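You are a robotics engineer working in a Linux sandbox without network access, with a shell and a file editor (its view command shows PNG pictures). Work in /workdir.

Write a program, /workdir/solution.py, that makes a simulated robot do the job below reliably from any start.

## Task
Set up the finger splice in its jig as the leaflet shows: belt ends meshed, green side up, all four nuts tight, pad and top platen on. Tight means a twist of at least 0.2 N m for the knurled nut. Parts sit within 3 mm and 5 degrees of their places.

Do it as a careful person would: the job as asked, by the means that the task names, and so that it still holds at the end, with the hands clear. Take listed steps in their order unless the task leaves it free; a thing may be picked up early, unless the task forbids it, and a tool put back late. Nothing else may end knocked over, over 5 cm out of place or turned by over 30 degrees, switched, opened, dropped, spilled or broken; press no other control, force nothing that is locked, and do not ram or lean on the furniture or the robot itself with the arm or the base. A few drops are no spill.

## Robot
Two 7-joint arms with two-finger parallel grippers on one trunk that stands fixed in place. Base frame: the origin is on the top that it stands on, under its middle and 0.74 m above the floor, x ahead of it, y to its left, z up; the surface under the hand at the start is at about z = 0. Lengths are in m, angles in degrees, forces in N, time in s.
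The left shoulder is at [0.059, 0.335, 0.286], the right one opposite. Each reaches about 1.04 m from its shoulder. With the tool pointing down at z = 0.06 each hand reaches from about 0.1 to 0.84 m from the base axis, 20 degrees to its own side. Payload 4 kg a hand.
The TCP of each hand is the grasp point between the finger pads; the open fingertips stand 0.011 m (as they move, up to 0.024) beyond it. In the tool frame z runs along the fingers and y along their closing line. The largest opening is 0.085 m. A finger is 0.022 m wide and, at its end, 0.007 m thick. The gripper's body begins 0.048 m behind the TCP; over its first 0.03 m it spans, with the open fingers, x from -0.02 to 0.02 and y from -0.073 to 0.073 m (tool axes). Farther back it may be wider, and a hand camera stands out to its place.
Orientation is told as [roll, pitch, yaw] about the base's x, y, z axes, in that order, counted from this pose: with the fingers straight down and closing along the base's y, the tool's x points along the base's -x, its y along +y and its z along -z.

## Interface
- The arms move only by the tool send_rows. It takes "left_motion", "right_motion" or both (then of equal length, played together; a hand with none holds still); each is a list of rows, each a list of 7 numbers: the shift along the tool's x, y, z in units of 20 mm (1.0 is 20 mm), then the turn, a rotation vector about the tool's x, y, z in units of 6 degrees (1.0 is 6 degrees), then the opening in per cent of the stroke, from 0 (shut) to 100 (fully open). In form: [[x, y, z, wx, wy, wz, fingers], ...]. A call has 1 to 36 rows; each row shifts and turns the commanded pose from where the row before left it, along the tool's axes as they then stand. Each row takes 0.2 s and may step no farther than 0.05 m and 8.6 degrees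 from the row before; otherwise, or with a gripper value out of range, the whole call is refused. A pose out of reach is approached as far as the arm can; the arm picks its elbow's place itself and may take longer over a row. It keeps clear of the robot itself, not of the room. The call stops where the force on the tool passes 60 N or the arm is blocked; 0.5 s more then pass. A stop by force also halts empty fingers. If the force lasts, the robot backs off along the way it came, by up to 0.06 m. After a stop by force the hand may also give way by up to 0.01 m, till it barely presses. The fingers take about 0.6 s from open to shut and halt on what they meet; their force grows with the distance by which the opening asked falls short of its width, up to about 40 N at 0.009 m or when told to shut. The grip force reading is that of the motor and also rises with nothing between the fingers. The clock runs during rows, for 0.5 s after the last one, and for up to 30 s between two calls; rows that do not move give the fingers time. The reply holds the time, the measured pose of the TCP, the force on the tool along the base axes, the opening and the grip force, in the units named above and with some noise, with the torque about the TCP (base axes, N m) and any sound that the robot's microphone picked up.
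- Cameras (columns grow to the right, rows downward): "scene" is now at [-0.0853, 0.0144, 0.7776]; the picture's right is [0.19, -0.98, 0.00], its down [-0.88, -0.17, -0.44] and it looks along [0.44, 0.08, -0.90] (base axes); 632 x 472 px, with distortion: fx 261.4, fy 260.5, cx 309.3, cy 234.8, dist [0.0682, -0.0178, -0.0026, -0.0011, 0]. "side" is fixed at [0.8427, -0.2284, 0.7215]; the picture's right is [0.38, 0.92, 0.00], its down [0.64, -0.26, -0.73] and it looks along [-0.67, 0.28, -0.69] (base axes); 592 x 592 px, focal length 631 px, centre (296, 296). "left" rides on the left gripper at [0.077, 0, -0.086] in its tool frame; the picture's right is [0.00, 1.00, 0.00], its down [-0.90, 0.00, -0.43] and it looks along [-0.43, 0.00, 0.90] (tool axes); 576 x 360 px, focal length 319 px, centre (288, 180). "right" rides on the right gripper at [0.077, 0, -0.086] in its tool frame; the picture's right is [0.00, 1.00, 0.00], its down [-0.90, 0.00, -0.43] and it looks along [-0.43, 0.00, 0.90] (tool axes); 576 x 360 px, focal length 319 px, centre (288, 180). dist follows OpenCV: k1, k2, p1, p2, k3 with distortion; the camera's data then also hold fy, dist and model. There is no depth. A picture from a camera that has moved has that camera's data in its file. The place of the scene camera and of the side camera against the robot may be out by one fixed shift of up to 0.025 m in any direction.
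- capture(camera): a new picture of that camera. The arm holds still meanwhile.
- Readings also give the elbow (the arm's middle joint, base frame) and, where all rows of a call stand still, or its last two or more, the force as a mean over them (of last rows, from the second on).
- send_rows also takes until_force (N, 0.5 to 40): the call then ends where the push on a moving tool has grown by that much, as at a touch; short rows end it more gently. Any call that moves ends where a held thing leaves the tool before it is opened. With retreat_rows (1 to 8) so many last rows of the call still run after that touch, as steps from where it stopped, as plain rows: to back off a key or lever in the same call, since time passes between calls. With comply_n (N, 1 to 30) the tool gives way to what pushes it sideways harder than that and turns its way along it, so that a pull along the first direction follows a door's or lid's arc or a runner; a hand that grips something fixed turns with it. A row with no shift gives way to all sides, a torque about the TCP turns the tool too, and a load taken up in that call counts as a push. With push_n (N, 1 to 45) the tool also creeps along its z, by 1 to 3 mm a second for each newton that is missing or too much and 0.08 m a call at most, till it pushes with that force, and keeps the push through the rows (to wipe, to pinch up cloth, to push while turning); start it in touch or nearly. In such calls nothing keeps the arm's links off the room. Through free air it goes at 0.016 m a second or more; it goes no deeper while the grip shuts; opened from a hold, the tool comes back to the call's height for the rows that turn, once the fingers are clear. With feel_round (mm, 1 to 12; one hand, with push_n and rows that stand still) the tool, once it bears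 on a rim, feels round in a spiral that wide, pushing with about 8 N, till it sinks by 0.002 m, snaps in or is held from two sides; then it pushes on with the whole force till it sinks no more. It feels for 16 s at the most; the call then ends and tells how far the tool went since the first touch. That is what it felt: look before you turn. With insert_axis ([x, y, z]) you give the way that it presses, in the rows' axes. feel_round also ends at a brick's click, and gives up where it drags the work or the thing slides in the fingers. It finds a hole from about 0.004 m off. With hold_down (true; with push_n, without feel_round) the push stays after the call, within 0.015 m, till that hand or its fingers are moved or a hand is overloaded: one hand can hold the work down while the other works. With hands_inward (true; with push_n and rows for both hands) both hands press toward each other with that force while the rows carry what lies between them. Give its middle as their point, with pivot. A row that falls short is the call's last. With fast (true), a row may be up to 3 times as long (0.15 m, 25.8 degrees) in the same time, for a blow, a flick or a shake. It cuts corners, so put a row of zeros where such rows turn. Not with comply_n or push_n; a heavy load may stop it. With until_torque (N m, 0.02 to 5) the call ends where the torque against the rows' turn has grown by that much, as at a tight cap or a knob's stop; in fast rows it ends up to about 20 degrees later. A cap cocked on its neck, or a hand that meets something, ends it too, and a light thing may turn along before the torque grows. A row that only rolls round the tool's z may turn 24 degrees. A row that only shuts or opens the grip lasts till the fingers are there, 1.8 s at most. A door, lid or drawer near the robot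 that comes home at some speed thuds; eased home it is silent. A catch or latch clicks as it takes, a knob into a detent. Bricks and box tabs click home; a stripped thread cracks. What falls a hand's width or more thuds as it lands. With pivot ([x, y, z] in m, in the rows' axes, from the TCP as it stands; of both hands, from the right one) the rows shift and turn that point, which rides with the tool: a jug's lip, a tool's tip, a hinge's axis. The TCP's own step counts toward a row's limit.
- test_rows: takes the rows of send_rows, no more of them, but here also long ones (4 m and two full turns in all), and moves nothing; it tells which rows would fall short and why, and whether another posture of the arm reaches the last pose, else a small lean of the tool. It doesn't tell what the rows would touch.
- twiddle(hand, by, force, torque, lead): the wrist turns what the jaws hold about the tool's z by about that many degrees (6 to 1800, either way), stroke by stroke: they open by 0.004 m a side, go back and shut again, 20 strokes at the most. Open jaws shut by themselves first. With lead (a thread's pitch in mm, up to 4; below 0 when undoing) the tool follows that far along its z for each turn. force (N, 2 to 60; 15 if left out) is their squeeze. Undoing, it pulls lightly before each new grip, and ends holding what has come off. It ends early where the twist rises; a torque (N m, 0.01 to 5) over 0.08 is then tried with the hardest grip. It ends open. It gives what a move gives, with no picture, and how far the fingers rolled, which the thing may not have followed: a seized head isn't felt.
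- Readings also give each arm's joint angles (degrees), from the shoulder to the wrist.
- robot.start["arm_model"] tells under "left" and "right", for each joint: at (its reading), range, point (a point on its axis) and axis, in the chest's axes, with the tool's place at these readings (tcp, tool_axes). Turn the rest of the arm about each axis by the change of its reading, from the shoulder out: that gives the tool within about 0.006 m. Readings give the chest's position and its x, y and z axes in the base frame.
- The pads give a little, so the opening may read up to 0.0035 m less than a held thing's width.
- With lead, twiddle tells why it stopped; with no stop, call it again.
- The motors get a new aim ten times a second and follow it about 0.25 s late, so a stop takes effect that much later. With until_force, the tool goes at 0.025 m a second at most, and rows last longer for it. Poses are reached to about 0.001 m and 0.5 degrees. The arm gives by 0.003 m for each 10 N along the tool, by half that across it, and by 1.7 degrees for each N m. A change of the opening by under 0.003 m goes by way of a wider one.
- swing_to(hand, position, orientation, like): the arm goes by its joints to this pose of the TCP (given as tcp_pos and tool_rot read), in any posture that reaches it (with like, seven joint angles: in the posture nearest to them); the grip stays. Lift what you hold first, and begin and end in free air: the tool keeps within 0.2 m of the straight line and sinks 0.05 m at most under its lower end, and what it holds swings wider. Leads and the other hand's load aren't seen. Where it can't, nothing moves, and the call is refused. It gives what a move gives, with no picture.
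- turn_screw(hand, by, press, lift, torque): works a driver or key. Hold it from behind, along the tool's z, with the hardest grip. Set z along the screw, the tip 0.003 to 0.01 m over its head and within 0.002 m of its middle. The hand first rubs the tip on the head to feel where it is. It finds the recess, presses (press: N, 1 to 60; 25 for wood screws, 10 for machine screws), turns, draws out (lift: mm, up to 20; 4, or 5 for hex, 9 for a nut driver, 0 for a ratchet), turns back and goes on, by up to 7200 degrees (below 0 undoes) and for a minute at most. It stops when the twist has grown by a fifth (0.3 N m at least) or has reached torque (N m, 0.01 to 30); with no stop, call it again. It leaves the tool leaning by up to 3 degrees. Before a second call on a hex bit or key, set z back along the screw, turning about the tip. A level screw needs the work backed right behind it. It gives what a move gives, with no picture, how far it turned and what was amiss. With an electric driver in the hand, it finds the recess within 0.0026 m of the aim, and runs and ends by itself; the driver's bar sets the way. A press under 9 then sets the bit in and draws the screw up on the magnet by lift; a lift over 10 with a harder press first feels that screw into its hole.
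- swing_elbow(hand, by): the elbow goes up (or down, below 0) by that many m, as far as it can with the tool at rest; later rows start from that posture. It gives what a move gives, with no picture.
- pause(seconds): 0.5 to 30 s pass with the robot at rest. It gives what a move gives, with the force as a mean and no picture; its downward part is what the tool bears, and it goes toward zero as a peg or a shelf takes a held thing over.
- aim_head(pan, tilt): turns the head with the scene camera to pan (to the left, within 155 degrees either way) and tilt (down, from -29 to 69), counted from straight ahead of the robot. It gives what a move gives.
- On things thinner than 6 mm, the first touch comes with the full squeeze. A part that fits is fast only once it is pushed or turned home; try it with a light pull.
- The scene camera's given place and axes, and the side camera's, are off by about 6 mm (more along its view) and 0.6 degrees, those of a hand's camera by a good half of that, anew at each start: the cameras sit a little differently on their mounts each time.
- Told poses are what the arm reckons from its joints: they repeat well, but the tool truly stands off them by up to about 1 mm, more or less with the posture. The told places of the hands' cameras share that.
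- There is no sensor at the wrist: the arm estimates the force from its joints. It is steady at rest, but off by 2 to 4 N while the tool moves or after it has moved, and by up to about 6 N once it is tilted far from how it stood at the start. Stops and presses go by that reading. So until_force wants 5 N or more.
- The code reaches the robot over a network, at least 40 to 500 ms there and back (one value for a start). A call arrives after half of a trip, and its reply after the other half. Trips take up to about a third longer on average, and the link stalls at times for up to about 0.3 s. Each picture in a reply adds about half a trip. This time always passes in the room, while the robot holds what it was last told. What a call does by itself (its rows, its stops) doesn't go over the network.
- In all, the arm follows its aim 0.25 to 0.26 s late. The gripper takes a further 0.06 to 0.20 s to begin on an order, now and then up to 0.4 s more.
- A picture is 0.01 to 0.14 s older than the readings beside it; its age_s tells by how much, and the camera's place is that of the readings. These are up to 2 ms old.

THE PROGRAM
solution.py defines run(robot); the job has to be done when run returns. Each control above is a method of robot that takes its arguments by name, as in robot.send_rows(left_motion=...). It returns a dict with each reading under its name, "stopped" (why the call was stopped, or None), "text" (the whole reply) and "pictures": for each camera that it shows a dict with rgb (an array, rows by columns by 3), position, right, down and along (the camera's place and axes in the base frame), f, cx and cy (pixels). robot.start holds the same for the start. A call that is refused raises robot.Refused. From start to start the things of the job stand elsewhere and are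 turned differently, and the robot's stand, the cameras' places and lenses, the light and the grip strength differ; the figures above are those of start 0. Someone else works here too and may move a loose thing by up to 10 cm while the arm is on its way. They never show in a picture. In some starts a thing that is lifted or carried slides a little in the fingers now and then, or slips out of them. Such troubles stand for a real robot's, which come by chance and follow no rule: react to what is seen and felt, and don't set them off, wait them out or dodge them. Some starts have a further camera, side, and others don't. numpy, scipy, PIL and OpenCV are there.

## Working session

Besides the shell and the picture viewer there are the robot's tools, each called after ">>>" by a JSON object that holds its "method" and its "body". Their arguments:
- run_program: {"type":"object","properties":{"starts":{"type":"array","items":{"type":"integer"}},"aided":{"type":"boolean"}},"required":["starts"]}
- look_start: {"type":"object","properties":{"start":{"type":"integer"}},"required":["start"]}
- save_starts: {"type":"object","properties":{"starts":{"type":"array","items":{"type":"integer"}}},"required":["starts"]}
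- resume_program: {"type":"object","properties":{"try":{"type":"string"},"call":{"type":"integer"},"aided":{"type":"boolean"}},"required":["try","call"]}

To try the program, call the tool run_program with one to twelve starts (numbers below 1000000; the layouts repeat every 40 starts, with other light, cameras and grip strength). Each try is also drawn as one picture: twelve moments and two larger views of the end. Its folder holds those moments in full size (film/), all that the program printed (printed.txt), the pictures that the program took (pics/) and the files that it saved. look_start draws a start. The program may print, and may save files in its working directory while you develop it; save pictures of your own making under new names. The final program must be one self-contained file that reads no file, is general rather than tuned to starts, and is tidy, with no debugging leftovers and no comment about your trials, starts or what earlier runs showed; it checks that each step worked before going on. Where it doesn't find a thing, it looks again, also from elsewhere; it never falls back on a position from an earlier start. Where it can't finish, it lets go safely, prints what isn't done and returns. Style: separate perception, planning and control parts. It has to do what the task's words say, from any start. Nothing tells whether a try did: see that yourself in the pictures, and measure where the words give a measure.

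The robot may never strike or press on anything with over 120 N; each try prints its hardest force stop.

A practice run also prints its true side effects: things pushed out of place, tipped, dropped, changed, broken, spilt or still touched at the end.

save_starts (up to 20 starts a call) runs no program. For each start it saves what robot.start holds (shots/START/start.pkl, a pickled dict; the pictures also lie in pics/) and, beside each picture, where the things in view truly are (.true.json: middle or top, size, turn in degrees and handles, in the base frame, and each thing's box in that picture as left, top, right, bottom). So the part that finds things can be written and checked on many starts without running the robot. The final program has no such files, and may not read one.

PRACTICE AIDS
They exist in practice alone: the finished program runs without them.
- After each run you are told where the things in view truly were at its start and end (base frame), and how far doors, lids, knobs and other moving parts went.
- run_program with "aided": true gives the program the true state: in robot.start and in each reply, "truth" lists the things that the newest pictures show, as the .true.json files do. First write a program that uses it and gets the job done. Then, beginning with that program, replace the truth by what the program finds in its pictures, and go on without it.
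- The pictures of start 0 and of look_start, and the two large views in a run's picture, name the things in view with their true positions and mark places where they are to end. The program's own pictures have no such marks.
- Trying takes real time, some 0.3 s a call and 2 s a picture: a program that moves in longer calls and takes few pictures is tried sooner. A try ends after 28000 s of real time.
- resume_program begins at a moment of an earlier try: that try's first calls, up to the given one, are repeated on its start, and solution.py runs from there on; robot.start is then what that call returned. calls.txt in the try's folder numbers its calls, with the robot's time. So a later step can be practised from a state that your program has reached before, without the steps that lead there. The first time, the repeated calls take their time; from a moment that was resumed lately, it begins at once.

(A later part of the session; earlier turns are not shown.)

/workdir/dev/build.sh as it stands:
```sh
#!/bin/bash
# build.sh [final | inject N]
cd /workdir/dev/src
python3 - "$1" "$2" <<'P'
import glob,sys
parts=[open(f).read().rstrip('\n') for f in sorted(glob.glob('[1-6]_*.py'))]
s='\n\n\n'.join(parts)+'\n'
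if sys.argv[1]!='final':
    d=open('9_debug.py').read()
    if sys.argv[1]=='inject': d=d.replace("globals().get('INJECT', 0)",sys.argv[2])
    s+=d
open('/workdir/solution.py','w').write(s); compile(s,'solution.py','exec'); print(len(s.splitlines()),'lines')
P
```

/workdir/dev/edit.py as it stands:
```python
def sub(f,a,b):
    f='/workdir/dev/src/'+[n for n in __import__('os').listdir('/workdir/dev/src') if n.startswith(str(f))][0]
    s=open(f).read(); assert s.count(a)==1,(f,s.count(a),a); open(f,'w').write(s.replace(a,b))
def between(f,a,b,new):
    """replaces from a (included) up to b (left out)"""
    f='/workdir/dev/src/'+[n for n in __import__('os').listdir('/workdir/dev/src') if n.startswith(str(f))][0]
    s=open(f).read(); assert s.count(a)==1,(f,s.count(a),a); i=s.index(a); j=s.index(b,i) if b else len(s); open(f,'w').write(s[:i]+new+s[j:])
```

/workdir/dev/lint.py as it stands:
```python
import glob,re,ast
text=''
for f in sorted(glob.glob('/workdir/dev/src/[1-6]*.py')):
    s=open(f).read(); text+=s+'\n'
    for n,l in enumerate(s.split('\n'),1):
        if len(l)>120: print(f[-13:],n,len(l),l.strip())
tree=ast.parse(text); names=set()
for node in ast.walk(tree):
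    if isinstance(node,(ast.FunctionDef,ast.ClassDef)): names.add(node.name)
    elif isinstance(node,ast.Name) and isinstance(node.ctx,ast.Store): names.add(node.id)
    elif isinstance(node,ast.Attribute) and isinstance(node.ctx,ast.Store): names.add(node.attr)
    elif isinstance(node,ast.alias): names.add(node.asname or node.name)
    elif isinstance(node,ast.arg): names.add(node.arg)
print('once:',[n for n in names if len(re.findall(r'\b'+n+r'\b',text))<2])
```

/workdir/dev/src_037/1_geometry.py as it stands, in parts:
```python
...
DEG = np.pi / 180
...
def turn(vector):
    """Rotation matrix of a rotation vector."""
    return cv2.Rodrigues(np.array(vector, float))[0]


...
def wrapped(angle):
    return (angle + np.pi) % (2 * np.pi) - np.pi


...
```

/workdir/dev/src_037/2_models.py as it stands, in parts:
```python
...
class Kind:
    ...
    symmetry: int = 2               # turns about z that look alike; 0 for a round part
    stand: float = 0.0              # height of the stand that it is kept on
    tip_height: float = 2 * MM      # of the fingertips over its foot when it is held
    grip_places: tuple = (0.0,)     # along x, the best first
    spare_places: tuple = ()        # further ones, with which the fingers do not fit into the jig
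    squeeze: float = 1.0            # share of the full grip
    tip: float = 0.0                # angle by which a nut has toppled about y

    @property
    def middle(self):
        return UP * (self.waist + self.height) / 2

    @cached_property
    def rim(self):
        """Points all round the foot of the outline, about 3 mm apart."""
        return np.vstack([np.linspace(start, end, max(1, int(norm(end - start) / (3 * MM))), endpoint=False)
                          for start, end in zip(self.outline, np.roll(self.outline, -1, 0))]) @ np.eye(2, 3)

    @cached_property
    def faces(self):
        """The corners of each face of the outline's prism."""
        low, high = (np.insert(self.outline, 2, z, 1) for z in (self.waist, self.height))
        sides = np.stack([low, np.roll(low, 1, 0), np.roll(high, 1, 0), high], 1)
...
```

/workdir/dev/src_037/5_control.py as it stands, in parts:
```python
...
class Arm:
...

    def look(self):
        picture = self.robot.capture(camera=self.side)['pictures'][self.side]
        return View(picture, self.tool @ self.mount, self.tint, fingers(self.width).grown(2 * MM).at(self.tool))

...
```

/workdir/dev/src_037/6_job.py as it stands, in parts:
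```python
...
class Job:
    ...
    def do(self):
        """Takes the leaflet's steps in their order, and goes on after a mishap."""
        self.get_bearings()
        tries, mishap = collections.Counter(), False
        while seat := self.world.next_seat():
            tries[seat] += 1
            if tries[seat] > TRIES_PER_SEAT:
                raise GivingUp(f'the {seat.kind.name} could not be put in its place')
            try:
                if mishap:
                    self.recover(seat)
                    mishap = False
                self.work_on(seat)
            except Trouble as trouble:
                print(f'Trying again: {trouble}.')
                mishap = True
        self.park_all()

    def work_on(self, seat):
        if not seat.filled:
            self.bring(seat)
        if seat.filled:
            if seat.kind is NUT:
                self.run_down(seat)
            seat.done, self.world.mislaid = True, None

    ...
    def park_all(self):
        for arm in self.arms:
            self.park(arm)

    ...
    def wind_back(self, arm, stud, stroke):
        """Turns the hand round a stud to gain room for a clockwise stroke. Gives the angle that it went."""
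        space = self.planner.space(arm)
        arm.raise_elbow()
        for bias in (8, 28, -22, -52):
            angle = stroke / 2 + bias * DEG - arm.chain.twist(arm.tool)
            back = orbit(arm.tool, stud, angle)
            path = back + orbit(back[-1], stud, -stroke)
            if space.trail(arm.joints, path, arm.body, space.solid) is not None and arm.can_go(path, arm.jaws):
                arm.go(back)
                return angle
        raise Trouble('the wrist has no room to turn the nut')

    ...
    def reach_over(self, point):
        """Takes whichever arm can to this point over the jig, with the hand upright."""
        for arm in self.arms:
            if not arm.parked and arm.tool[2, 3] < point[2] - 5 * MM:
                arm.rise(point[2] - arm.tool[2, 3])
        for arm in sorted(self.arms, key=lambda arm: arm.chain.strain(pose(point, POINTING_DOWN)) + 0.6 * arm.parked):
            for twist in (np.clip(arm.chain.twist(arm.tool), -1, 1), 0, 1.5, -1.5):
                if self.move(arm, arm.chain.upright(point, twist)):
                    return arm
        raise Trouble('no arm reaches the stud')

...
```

```bash
cd /workdir/dev; python3 - <<'E'
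from edit import *
sub(5,'''    def look(self):
''','''    @property
    def twist(self):
        """How far the hand is turned from the middle of its range, which may be over half a turn."""
        return wrapped(self.chain.twist(self.tool) + self.joints[6]) - self.joints[6]

    def look(self):
''')
sub(6,'''bias * DEG - arm.chain.twist(arm.tool)''','''bias * DEG - arm.twist''')
sub(6,'''np.clip(arm.chain.twist(arm.tool), -1, 1)''','''np.clip(arm.twist, -1, 1)''')
sub(6,'''                    mishap = False
                self.work_on(seat)''','''                    mishap = False
                    if tries[seat] % 4 == 0:
                        self.park_all()         # to come at it in a fresh posture
                self.work_on(seat)''')
E
grep -n "\.twist(" src/*.py; cat lt.sh; for s in 20 35 11 24 1037 14 17 29; do echo == $s; ./lt.sh 037_start$s; done
```

```text
src/4_planning.py:82:        return pose(point, turn(UP * (twist - self.twist(tool))) @ POINTING_DOWN)
src/4_planning.py:308:                    angle = (chain.twist(last) - chain.twist(first)
src/4_planning.py:328:        return cost + 0.05 * self.chain.twist(tool) ** 2
src/5_control.py:52:        return wrapped(self.chain.twist(self.tool) + self.joints[6]) - self.joints[6]
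#!/bin/bash
# one line per look while tightening
grep 'TRUE\|nut_on\|wrench\|tighten\|AGAIN\|twiddle\|  > \|\*\*' /workdir/runs/$1/log.txt | sed 's/  */ /g' | awk '/TRUE/{t=$0; sub(/.*TRUE/,"",t); next} /wrench/{w=$5; next} /nut_on/{print $2, $5,$6, "F" w, t; w=""; next} {print}' | tr -d '(),' | cut -c1-120
== 20
303 3.84 5.2 F 
192 368 > twiddle ['fingers rolled: 810.0' 'strokes: 6']
192 368 twiddle = False 1044 [184.9 8. 65.8]
368 1.44 6.6 F 
194 398 > twiddle ['fingers rolled: 230.0' 'strokes: 3']
194 398 twiddle = False 230 [184.5 8.1 65.3]
398 0.94 1.4 F 
442 3.87 7.3 F 
223 505 > twiddle ['fingers rolled: 810.0' 'strokes: 6']
223 505 twiddle = False 1044 [254.9 7.7 65.7]
505 1.37 6.3 F 
226 535 > twiddle ['fingers rolled: 204.0' 'strokes: 3']
226 535 twiddle = False 203 [254.9 8. 65.3]
535 1.19 -3.5 F 
227 535 tighten [ 78. -35.]
535 1.18 -3.5 F 
553 0.48 3.4 F21.3 
565 0.29 -1.5 F21.6 
578 0.35 -2.9 F21.6 
590 0.35 -3.6 F21.7 
604 0.32 -4.4 F22.3 
617 0.29 -5.5 F21.8 
630 0.34 -6.3 F21.2 
643 0.32 -7.4 F22.2 
656 0.27 7.0 F22.3 
282 657 tighten [78. 35.]
661 1.05 1.3 F 
665 1.04 1.1 F 
678 0.7 2.4 F21.8 
691 0.73 -3.4 F21.6 
705 0.69 -4.3 F22.0 
718 0.7 -5.0 F21.4 
730 0.65 -5.7 F21.6 
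742 0.66 -6.6 F22.0 
754 0.71 -7.4 F21.7 
768 0.72 6.8 F22.3 
780 0.72 6.3 F21.5 
792 0.71 5.4 F21.9 
804 0.68 4.9 F21.9 
817 0.62 4.2 F22.1 
912 3.76 -1.4 F 
412 974 > twiddle ['fingers rolled: 790.0' 'strokes: 5']
412 974 twiddle = False 1044 [ 185.2 -148. 66.6]
974 1.78 6.0 F 
414 1006 > twiddle ['fingers rolled: 353.0' 'strokes: 3']
414 1006 twiddle = False 353 [ 185.1 -148.2 66.2]
1006 0.73 -1.8 F 
1112 3.94 -3.9 F 
477 1174 > twiddle ['fingers rolled: 790.0' 'strokes: 5']
477 1174 twiddle = False 1044 [ 255.1 -147.5 67.4]
1174 1.73 1.2 F 
480 1206 > twiddle ['fingers rolled: 335.0' 'strokes: 3']
480 1206 twiddle = False 335 [ 255.6 -148.2 65.6]
1206 0.85 -4.8 F 
481 1206 tighten [-78. -35.]
1206 0.84 -4.9 F 
1229 0.45 2.7 F21.5 
1241 0.43 1.9 F21.7 
1254 0.37 1.3 F21.8 
1269 0.48 0.2 F22.2 
1282 0.42 -0.3 F21.6 
1294 0.38 -1.1 F21.8 
1307 0.41 -1.5 F22.1 
1322 0.41 -2.2 F21.7 
1335 0.42 -2.7 F22.0 
1348 0.36 -3.3 F21.8 
1363 0.34 -3.7 F22.0 
1376 0.36 -4.1 F22.0 
1389 0.25 -4.6 F22.0 
565 1392 tighten [-78. 35.]
1395 0.69 -2.3 F 
1398 0.63 -2.2 F 
1418 0.59 0.1 F21.5 
1431 0.62 -0.5 F22.0 
1443 0.57 -1.1 F22.6 
1456 0.58 -2.1 F22.2 
1468 0.66 -2.7 F21.7 
1484 0.59 -3.3 F21.6 
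1500 0.62 -3.9 F21.8 
1512 0.61 -4.4 F21.5 
1525 0.65 -4.9 F21.9 
1539 0.64 -5.7 F21.8 
1553 0.63 -6.2 F21.7 
1565 0.65 -6.8 F22.1 
711 1677 ** The splice is set up.
== 35
270 3.86 6.4 F 
190 333 > twiddle ['fingers rolled: 820.0' 'strokes: 6']
190 333 twiddle = False 1044 [285.1 108.2 66.1]
333 1.76 -5.0 F 
193 365 > twiddle ['fingers rolled: 344.0' 'strokes: 3']
193 365 twiddle = False 344 [284.9 107.5 65. ]
365 0.69 -5.3 F 
413 4.04 -3.5 F 
226 474 > twiddle ['fingers rolled: 810.0' 'strokes: 6']
226 474 twiddle = False 1044 [354.7 107.2 65.7]
474 1.78 -5.0 F 
228 515 > twiddle ['fingers rolled: 324.0' 'strokes: 4' 'stopped: the twist at the wrist rose to the torque asked for']
228 515 twiddle = True 352 [354.8 107.5 65. ]
515 0.76 2.0 F 
229 515 tighten [ 78. -35.]
515 0.75 2.0 F 
534 0.64 -0.9 F43.9 
545 0.81 -1.8 F43.5 
244 546 tighten [78. 35.]
549 0.83 -5.1 F 
551 0.43 -5.0 F 
566 0.81 -3.6 F43.6 
577 0.76 -4.5 F43.7 
615 3.81 7.5 F 
293 676 > twiddle ['fingers rolled: 800.0' 'strokes: 5']
293 676 twiddle = False 1044 [284.6 -48. 65.3]
676 1.79 5.4 F 
295 708 > twiddle ['fingers rolled: 356.0' 'strokes: 3']
295 708 twiddle = False 355 [284.6 -48.6 64.9]
708 1.0 -5.1 F 
763 3.72 -5.8 F 
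329 823 > twiddle ['fingers rolled: 800.0' 'strokes: 5']
329 823 twiddle = False 1044 [355.4 -48. 65.6]
823 1.47 5.7 F 
331 852 > twiddle ['fingers rolled: 242.0' 'strokes: 3']
331 852 twiddle = False 242 [355. -47.8 65.2]
852 0.88 4.3 F 
332 852 tighten [-78. -35.]
852 0.88 4.4 F 
869 0.84 -4.4 F44.2 
883 0.9 5.9 F43.4 
895 0.91 4.7 F43.3 
356 897 tighten [-78. 35.]
899 0.87 -5.3 F 
902 0.77 -5.3 F 
915 0.77 -4.9 F43.9 
927 0.7 -5.6 F43.5 
429 991 ** The splice is set up.
== 11
268 3.91 -0.5 F 
197 332 > twiddle ['fingers rolled: 810.0' 'strokes: 6']
197 332 twiddle = False 1044 [284.7 -42.1 67. ]
332 1.58 0.8 F 
200 363 > twiddle ['fingers rolled: 281.0' 'strokes: 3']
200 363 twiddle = False 281 [285.1 -41.7 65.1]
363 0.77 3.8 F 
425 3.79 7.4 F 
240 486 > twiddle ['fingers rolled: 790.0' 'strokes: 5']
240 486 twiddle = False 1044 [354.6 -41.3 67.2]
486 1.47 -1.9 F 
243 516 > twiddle ['fingers rolled: 240.0' 'strokes: 3']
243 516 twiddle = False 240 [354.8 -42.7 64.6]
516 1.1 -2.0 F 
244 516 tighten [ 78. -35.]
516 1.09 -1.8 F 
534 0.48 5.1 F22.2 
546 0.39 5.5 F22.1 
557 0.4 4.7 F21.3 
569 0.53 3.5 F21.6 
580 0.44 2.8 F21.2 
592 0.42 2.3 F22.0 
607 0.38 1.3 F21.2 
618 0.37 0.8 F21.7 
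631 0.51 0.4 F21.6 
645 0.45 -0.2 F22.5 
658 0.47 -0.8 F21.8 
670 0.36 -1.3 F21.6 
324 673 tighten [78. 35.]
676 0.84 4.2 F 
678 0.73 4.2 F 
691 0.51 4.0 F21.9 
703 0.53 2.8 F22.3 
718 0.51 2.0 F22.1 
732 0.4 1.2 F21.5 
746 0.48 0.5 F21.7 
760 0.53 -0.3 F22.0 
771 0.57 -1.0 F21.8 
783 0.55 -1.7 F21.8 
794 0.49 -2.1 F22.2 
837 3.76 -3.4 F 
426 898 > twiddle ['fingers rolled: 780.0' 'strokes: 5']
426 898 twiddle = False 1044 [ 284.7 -198.2 65.6]
898 1.62 -3.5 F 
428 929 > twiddle ['fingers rolled: 294.0' 'strokes: 3']
428 929 twiddle = False 294 [ 284.5 -197.8 65.3]
929 0.84 2.6 F 
1012 3.68 2.9 F 
487 1073 > twiddle ['fingers rolled: 820.0' 'strokes: 6']
487 1073 twiddle = False 1035 [ 355. -197.7 66. ]
1073 1.62 7.1 F 
489 1104 > twiddle ['fingers rolled: 297.0' 'strokes: 3']
489 1104 twiddle = False 297 [ 355. -198.1 64.8]
1104 0.66 -3.9 F 
490 1104 tighten [-78. -35.]
1104 0.7 -4.0 F 
1124 0.78 -0.5 F21.5 
1136 0.72 -1.5 F21.7 
1148 0.6 -2.7 F21.3 
1159 0.65 -3.1 F21.8 
1171 0.53 -4.0 F21.5 
1183 0.59 -4.7 F22.0 
1194 0.6 -5.2 F21.2 
1208 0.57 -6.1 F21.8 
1219 0.64 -6.4 F21.8 
1231 0.63 -7.1 F21.8 
1244 0.6 -7.5 F21.4 
1259 0.59 6.5 F21.6 
566 1260 tighten [-78. 35.]
1262 0.82 2.9 F 
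1264 0.79 3.3 F 
1278 0.57 3.1 F21.6 
1291 0.68 1.0 F22.0 
1302 0.61 0.3 F22.2 
1315 0.62 -0.8 F22.1 
1327 0.59 -1.4 F21.4 
1338 0.67 -1.9 F21.5 
1350 0.38 -2.9 F21.7 
1363 0.47 -3.7 F22.1 
676 1438 ** The splice is set up.
== 24
322 3.84 -0.8 F 
206 383 > twiddle ['fingers rolled: 800.0' 'strokes: 5']
206 383 twiddle = False 1044 [284.4 7.9 67. ]
383 1.83 -4.4 F 
209 426 > twiddle ['fingers rolled: 372.0' 'strokes: 4']
209 426 twiddle = False 372 [284.7 7.8 64.6]
426 0.25 1.0 F 
474 3.89 4.3 F 
240 538 > twiddle ['fingers rolled: 800.0' 'strokes: 5']
240 538 twiddle = False 1044 [354.7 8.2 66.7]
538 1.4 -0.3 F 
243 568 > twiddle ['fingers rolled: 217.0' 'strokes: 3']
243 568 twiddle = False 217 [355. 7.8 65.8]
568 0.67 7.1 F 
244 568 tighten [ 78. -35.]
568 0.71 7.2 F 
585 0.52 -1.0 F22.0 
598 0.47 1.3 F21.9 
611 0.41 0.4 F22.0 
624 0.45 -0.5 F21.9 
640 0.39 -1.3 F22.0 
652 0.43 -2.1 F21.8 
665 0.4 -2.6 F20.9 
677 0.42 -3.2 F21.7 
693 0.45 -4.0 F21.9 
707 0.45 -4.2 F22.0 
718 0.49 -4.9 F22.2 
731 0.51 -5.2 F21.3 
746 0.43 -5.5 F21.3 
758 0.49 -6.0 F21.5 
770 0.56 -6.8 F21.7 
339 772 tighten [78. 35.]
774 0.43 1.0 F 
777 0.4 1.4 F 
792 0.68 0.2 F21.6 
804 0.63 -0.7 F21.8 
818 0.73 -1.4 F22.1 
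831 0.69 -2.1 F21.8 
843 0.69 -3.0 F22.0 
857 0.8 -3.7 F22.6 
870 0.76 -4.1 F22.3 
882 0.84 -4.6 F22.4 
894 0.79 -5.3 F22.1 
908 0.78 -5.6 F21.8 
920 0.82 -5.7 F21.7 
934 0.97 -6.3 F22.0 
988 3.83 5.9 F 
453 1050 > twiddle ['fingers rolled: 790.0' 'strokes: 5']
453 1050 twiddle = False 1044 [ 284.3 -147.9 66.2]
1050 1.61 -3.0 F 
457 1083 > twiddle ['fingers rolled: 290.0' 'strokes: 3']
457 1083 twiddle = False 290 [ 284.3 -148.2 66. ]
1083 0.79 7.2 F 
1187 3.95 -3.6 F 
516 1247 > twiddle ['fingers rolled: 780.0' 'strokes: 5']
516 1247 twiddle = False 1044 [ 354.8 -148. 66.7]
1247 1.83 -0.3 F 
520 1291 > twiddle ['fingers rolled: 371.0' 'strokes: 4']
520 1291 twiddle = False 371 [ 354.6 -148.8 65.4]
1291 0.32 3.3 F 
521 1291 tighten [-78. -35.]
1291 0.33 3.4 F 
1306 0.31 5.4 F21.9 
1320 0.28 4.5 F21.7 
1334 0.25 3.5 F21.3 
1346 0.38 2.7 F21.7 
1360 0.41 1.5 F21.4 
1373 0.38 1.2 F21.5 
1386 0.35 0.4 F21.9 
1399 0.34 -0.4 F21.6 
1412 0.37 -1.0 F21.1 
1425 0.45 -1.6 F21.2 
585 1426 tighten [-78. 35.]
1429 0.98 7.4 F 
1432 0.9 7.4 F 
1445 0.64 -4.7 F21.9 
1459 0.6 -5.6 F21.4 
1472 0.64 -6.5 F21.5 
1485 0.73 -7.3 F21.9 
1500 0.65 7.3 F22.5 
1513 0.63 6.4 F21.8 
1526 0.65 5.6 F21.2 
1539 0.67 5.3 F21.8 
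1552 0.66 4.6 F22.4 
1565 0.64 3.8 F22.2 
1578 0.66 3.5 F22.1 
1592 0.66 3.1 F22.3 
723 1675 ** The splice is set up.
== 1037
277 3.97 2.3 F 
191 336 > twiddle ['fingers rolled: 760.0' 'strokes: 5']
191 336 twiddle = False 1044 [658.5 64.6 66.2]
336 1.59 -6.2 F 
195 369 > twiddle ['fingers rolled: 284.0' 'strokes: 3']
195 369 twiddle = False 284 [658.2 65.2 66.3]
369 1.01 -5.2 F 
413 3.81 -1.7 F 
227 488 > twiddle ['fingers rolled: 930.0' 'strokes: 6']
227 488 twiddle = False 1044 [658. -5. 66.]
488 1.38 -1.1 F 
230 518 > twiddle ['fingers rolled: 209.0' 'strokes: 3']
230 518 twiddle = False 209 [657.8 -4.7 64.6]
518 0.71 1.2 F 
231 518 tighten [ 78. -35.]
518 0.71 1.2 F 
533 0.56 6.3 F42.6 
545 0.51 5.4 F41.5 
556 0.51 4.1 F41.7 
250 558 tighten [78. 35.]
560 0.64 -4.9 F 
563 0.79 -5.4 F 
579 0.48 -3.9 F41.3 
591 0.53 -5.3 F41.8 
646 3.71 -5.5 F 
307 708 > twiddle ['fingers rolled: 770.0' 'strokes: 5']
307 708 twiddle = False 1044 [501.4 64.8 66.6]
708 1.53 4.8 F 
310 739 > twiddle ['fingers rolled: 264.0' 'strokes: 3']
310 739 twiddle = False 264 [502.3 64.5 65.3]
739 0.8 -3.2 F 
830 3.68 -0.6 F 
369 890 > twiddle ['fingers rolled: 780.0' 'strokes: 5']
369 890 twiddle = False 1038 [502.1 -4.9 66.1]
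890 1.58 -3.5 F 
372 921 > twiddle ['fingers rolled: 281.0' 'strokes: 3']
372 921 twiddle = False 281 [501.9 -4.9 65.7]
921 0.83 0.9 F 
373 921 tighten [-78. -35.]
921 0.82 0.8 F 
940 0.72 -6.9 F42.0 
952 0.7 5.9 F41.7 
967 0.67 4.3 F41.3 
397 968 tighten [-78. 35.]
970 0.78 -4.0 F 
973 1.06 -4.1 F 
987 0.58 4.3 F42.0 
999 0.7 1.4 F42.0 
1010 0.68 0.7 F42.1 
475 1082 ** The splice is set up.
== 14
307 3.89 -3.9 F 
193 370 > twiddle ['fingers rolled: 770.0' 'strokes: 5']
193 370 twiddle = False 1044 [234.7 257.8 66.8]
370 1.86 5.5 F 
195 412 > twiddle ['fingers rolled: 383.0' 'strokes: 4']
195 412 twiddle = False 383 [234.1 257.3 66.2]
412 0.61 -2.6 F 
460 3.92 -1.4 F 
230 521 > twiddle ['fingers rolled: 770.0' 'strokes: 5']
230 521 twiddle = False 1044 [305.5 258. 67. ]
521 1.9 -7.4 F 
235 574 > twiddle ['fingers rolled: 360.0' 'strokes: 5' 'stopped: the twist at the wrist rose to the torque asked for']
235 574 twiddle = True 395 [305.1 258. 63.9]
574 0.73 -3.2 F 
236 574 tighten [ 78. -35.]
574 0.76 -3.1 F 
589 0.68 -5.4 F25.9 
604 0.65 -6.2 F25.7 
615 0.68 -7.0 F25.1 
630 0.71 7.2 F25.4 
642 0.67 6.6 F25.7 
272 644 tighten [78. 35.]
647 1.18 -3.4 F 
650 1.17 -3.0 F 
662 0.99 -6.4 F26.2 
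675 1.02 7.5 F25.4 
688 1.05 6.5 F25.6 
700 0.97 5.8 F26.3 
317 724 ** Trying again: the nut is not between the fingers.
768 3.81 -0.9 F 
348 830 > twiddle ['fingers rolled: 820.0' 'strokes: 6']
348 830 twiddle = False 1044 [234.4 100.5 68.1]
830 1.78 2.1 F 
353 866 > twiddle ['fingers rolled: 353.0' 'strokes: 3']
353 866 twiddle = False 353 [234.4 101. 66.7]
866 0.84 -6.2 F 
919 3.71 -1.4 F 
387 981 > twiddle ['fingers rolled: 810.0' 'strokes: 6']
387 981 twiddle = False 1044 [304.4 101.4 67.6]
981 1.55 -2.9 F 
392 1016 > twiddle ['fingers rolled: 270.0' 'strokes: 3']
392 1016 twiddle = False 270 [304.6 100.9 66. ]
1016 0.72 -3.9 F 
394 1017 tighten [-78. -35.]
1017 0.75 -3.7 F 
1036 0.31 -0.3 F25.9 
1050 0.37 -1.3 F25.6 
1061 0.42 -2.0 F26.0 
1078 0.4 -2.8 F26.0 
1090 0.41 -3.7 F26.2 
429 1092 tighten [-78. 35.]
1095 0.72 -6.9 F 
1098 0.48 -6.5 F 
1112 0.63 -7.2 F25.7 
1124 0.6 6.9 F25.6 
1139 0.63 6.8 F25.7 
1151 0.58 6.2 F26.3 
1166 0.62 5.5 F25.6 
1178 0.68 4.7 F25.7 
529 1255 ** The splice is set up.
== 17
124 188 ** Trying again: the clamp bar is not between the fingers.
326 3.77 4.5 F 
215 388 > twiddle ['fingers rolled: 820.0' 'strokes: 6']
215 388 twiddle = False 1044 [185.1 58.2 65.5]
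388 1.51 -2.9 F 
219 420 > twiddle ['fingers rolled: 254.0' 'strokes: 3']
219 420 twiddle = False 254 [184.8 57.9 64.2]
420 0.84 -2.4 F 
517 3.93 3.5 F 
289 579 > twiddle ['fingers rolled: 810.0' 'strokes: 6']
289 579 twiddle = False 1044 [254.3 57.7 66.1]
579 1.31 4.3 F 
294 611 > twiddle ['fingers rolled: 183.0' 'strokes: 3']
294 611 twiddle = False 183 [254.4 57.4 65. ]
611 1.19 1.6 F 
295 611 tighten [ 78. -35.]
611 1.2 1.7 F 
628 0.51 -6.9 F33.5 
640 0.35 3.0 F34.2 
652 0.46 2.1 F33.6 
316 653 tighten [78. 35.]
656 0.92 -2.4 F 
658 0.97 -2.3 F 
674 0.63 -0.8 F34.4 
686 0.68 -1.9 F33.8 
759 3.78 -2.2 F 
393 819 > twiddle ['fingers rolled: 800.0' 'strokes: 5']
393 819 twiddle = False 1044 [184.1 -98.3 66.3]
819 1.7 -4.8 F 
396 851 > twiddle ['fingers rolled: 326.0' 'strokes: 3']
396 851 twiddle = False 326 [184.6 -97.9 64.5]
851 0.75 -1.7 F 
925 3.93 5.9 F 
452 986 > twiddle ['fingers rolled: 790.0' 'strokes: 5']
452 986 twiddle = False 1044 [254.1 -98.4 66. ]
986 1.63 -2.6 F 
454 1017 > twiddle ['fingers rolled: 297.0' 'strokes: 3']
454 1017 twiddle = False 297 [254.3 -98.2 65.7]
1017 0.91 0.4 F 
455 1017 tighten [-78. -35.]
1017 0.92 0.5 F 
1037 0.33 3.3 F34.5 
1050 0.39 0.3 F34.1 
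1061 0.39 -0.8 F33.6 
476 1062 tighten [-78. 35.]
1065 0.69 0.4 F 
1068 0.69 0.5 F 
1082 0.6 6.0 F33.3 
1094 0.56 5.0 F33.6 
1106 0.68 3.9 F34.2 
550 1166 ** The splice is set up.
== 29
294 3.94 -2.2 F 
195 355 > twiddle ['fingers rolled: 790.0' 'strokes: 5']
195 355 twiddle = False 1044 [285.1 107.8 66.7]
355 1.55 3.0 F 
198 386 > twiddle ['fingers rolled: 269.0' 'strokes: 3']
198 386 twiddle = False 269 [284.8 108.1 66.1]
386 1.04 4.5 F 
431 3.93 -3.2 F 
230 491 > twiddle ['fingers rolled: 780.0' 'strokes: 5']
230 491 twiddle = False 1044 [355. 108.5 65.9]
491 1.7 -5.0 F 
235 525 > twiddle ['fingers rolled: 323.0' 'strokes: 3']
235 525 twiddle = False 323 [354.8 108.7 64.9]
525 0.88 2.3 F 
238 528 tighten [ 78. -35.]
528 0.9 2.4 F 
548 0.58 -6.1 F35.8 
560 0.58 7.1 F35.6 
573 0.64 5.8 F35.8 
260 574 tighten [78. 35.]
577 0.45 4.5 F 
580 0.8 4.1 F 
596 0.49 -5.3 F36.2 
607 0.39 5.8 F35.8 
622 0.52 4.9 F35.9 
663 3.53 -4.6 F 
318 724 > twiddle ['fingers rolled: 810.0' 'strokes: 6']
318 724 twiddle = False 982 [284.6 -47.7 65. ]
724 1.49 -6.3 F 
321 755 > twiddle ['fingers rolled: 247.0' 'strokes: 3']
321 755 twiddle = False 247 [284.9 -48. 65.6]
755 0.84 -0.3 F 
804 3.68 -0.2 F 
355 866 > twiddle ['fingers rolled: 790.0' 'strokes: 5']
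355 866 twiddle = False 1036 [354.7 -47.9 66. ]
866 1.77 6.4 F 
357 898 > twiddle ['fingers rolled: 349.0' 'strokes: 3']
357 898 twiddle = False 349 [354.9 -48.3 64.6]
898 0.79 4.0 F 
358 898 tighten [-78. -35.]
898 0.81 4.0 F 
360 900 ** Trying again: the wrist has no room to turn the nut.
904 0.88 4.0 F 
908 0.83 4.0 F 
366 908 tighten [-78. -35.]
908 0.86 4.0 F 
368 910 ** Trying again: the wrist has no room to turn the nut.
913 0.86 4.0 F 
917 0.78 4.2 F 
374 917 tighten [-78. -35.]
917 0.79 4.2 F 
376 919 ** Trying again: the wrist has no room to turn the nut.
923 0.88 3.8 F 
927 0.77 3.8 F 
382 927 tighten [-78. -35.]
927 0.83 3.7 F 
384 929 ** Trying again: the wrist has no room to turn the nut.
933 0.87 3.9 F 
937 0.78 3.8 F 
390 937 tighten [-78. -35.]
937 0.77 3.8 F 
392 938 ** Trying again: the wrist has no room to turn the nut.
942 0.87 4.0 F 
947 0.8 4.0 F 
398 947 tighten [-78. -35.]
947 0.81 3.8 F 
400 948 ** Trying again: the wrist has no room to turn the nut.
952 0.82 3.8 F 
957 0.78 3.9 F 
407 958 tighten [-78. -35.]
958 0.82 3.8 F 
409 960 ** Trying again: the wrist has no room to turn the nut.
964 0.96 3.5 F 
968 0.81 4.0 F 
415 968 tighten [-78. -35.]
968 0.84 3.7 F 
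417 970 ** Trying again: the wrist has no room to turn the nut.
974 0.87 3.6 F 
977 0.75 3.9 F 
423 977 tighten [-78. -35.]
977 0.8 3.8 F 
425 979 ** Trying again: the wrist has no room to turn the nut.
983 0.91 3.8 F 
987 0.78 4.0 F 
432 988 tighten [-78. -35.]
988 0.82 4.0 F 
436 992 ** Trying again: the wrist has no room to turn the nut.
996 0.93 3.9 F 
1000 0.84 4.1 F 
442 1000 tighten [-78. -35.]
1000 0.83 4.0 F 
444 1002 ** Trying again: the wrist has no room to turn the nut.
1006 0.89 3.9 F 
1010 0.84 3.8 F 
450 1010 tighten [-78. -35.]
1010 0.82 4.0 F 
452 1012 ** Trying again: the wrist has no room to turn the nut.
1016 0.9 3.9 F 
1020 0.78 3.8 F 
461 1023 tighten [-78. -35.]
1023 0.81 3.8 F 
464 1026 ** Trying again: the wrist has no room to turn the nut.
1030 0.93 3.8 F 
1034 0.81 4.0 F 
470 1034 tighten [-78. -35.]
1034 0.82 4.0 F 
472 1036 ** Trying again: the wrist has no room to turn the nut.
1040 0.92 4.0 F 
1044 0.79 4.1 F 
478 1044 tighten [-78. -35.]
1044 0.8 3.9 F 
480 1046 ** Trying again: the wrist has no room to turn the nut.
486 1061 ** Stopped as the nut could not be put in its place. Not done: pad not in place top platen not in place nut not
```

```bash
cd /workdir/dev; ./build.sh; python3 - < lint.py; rm -rf src_038; cp -r src src_038
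```

```text
2385 lines
once: ['__add__']
```

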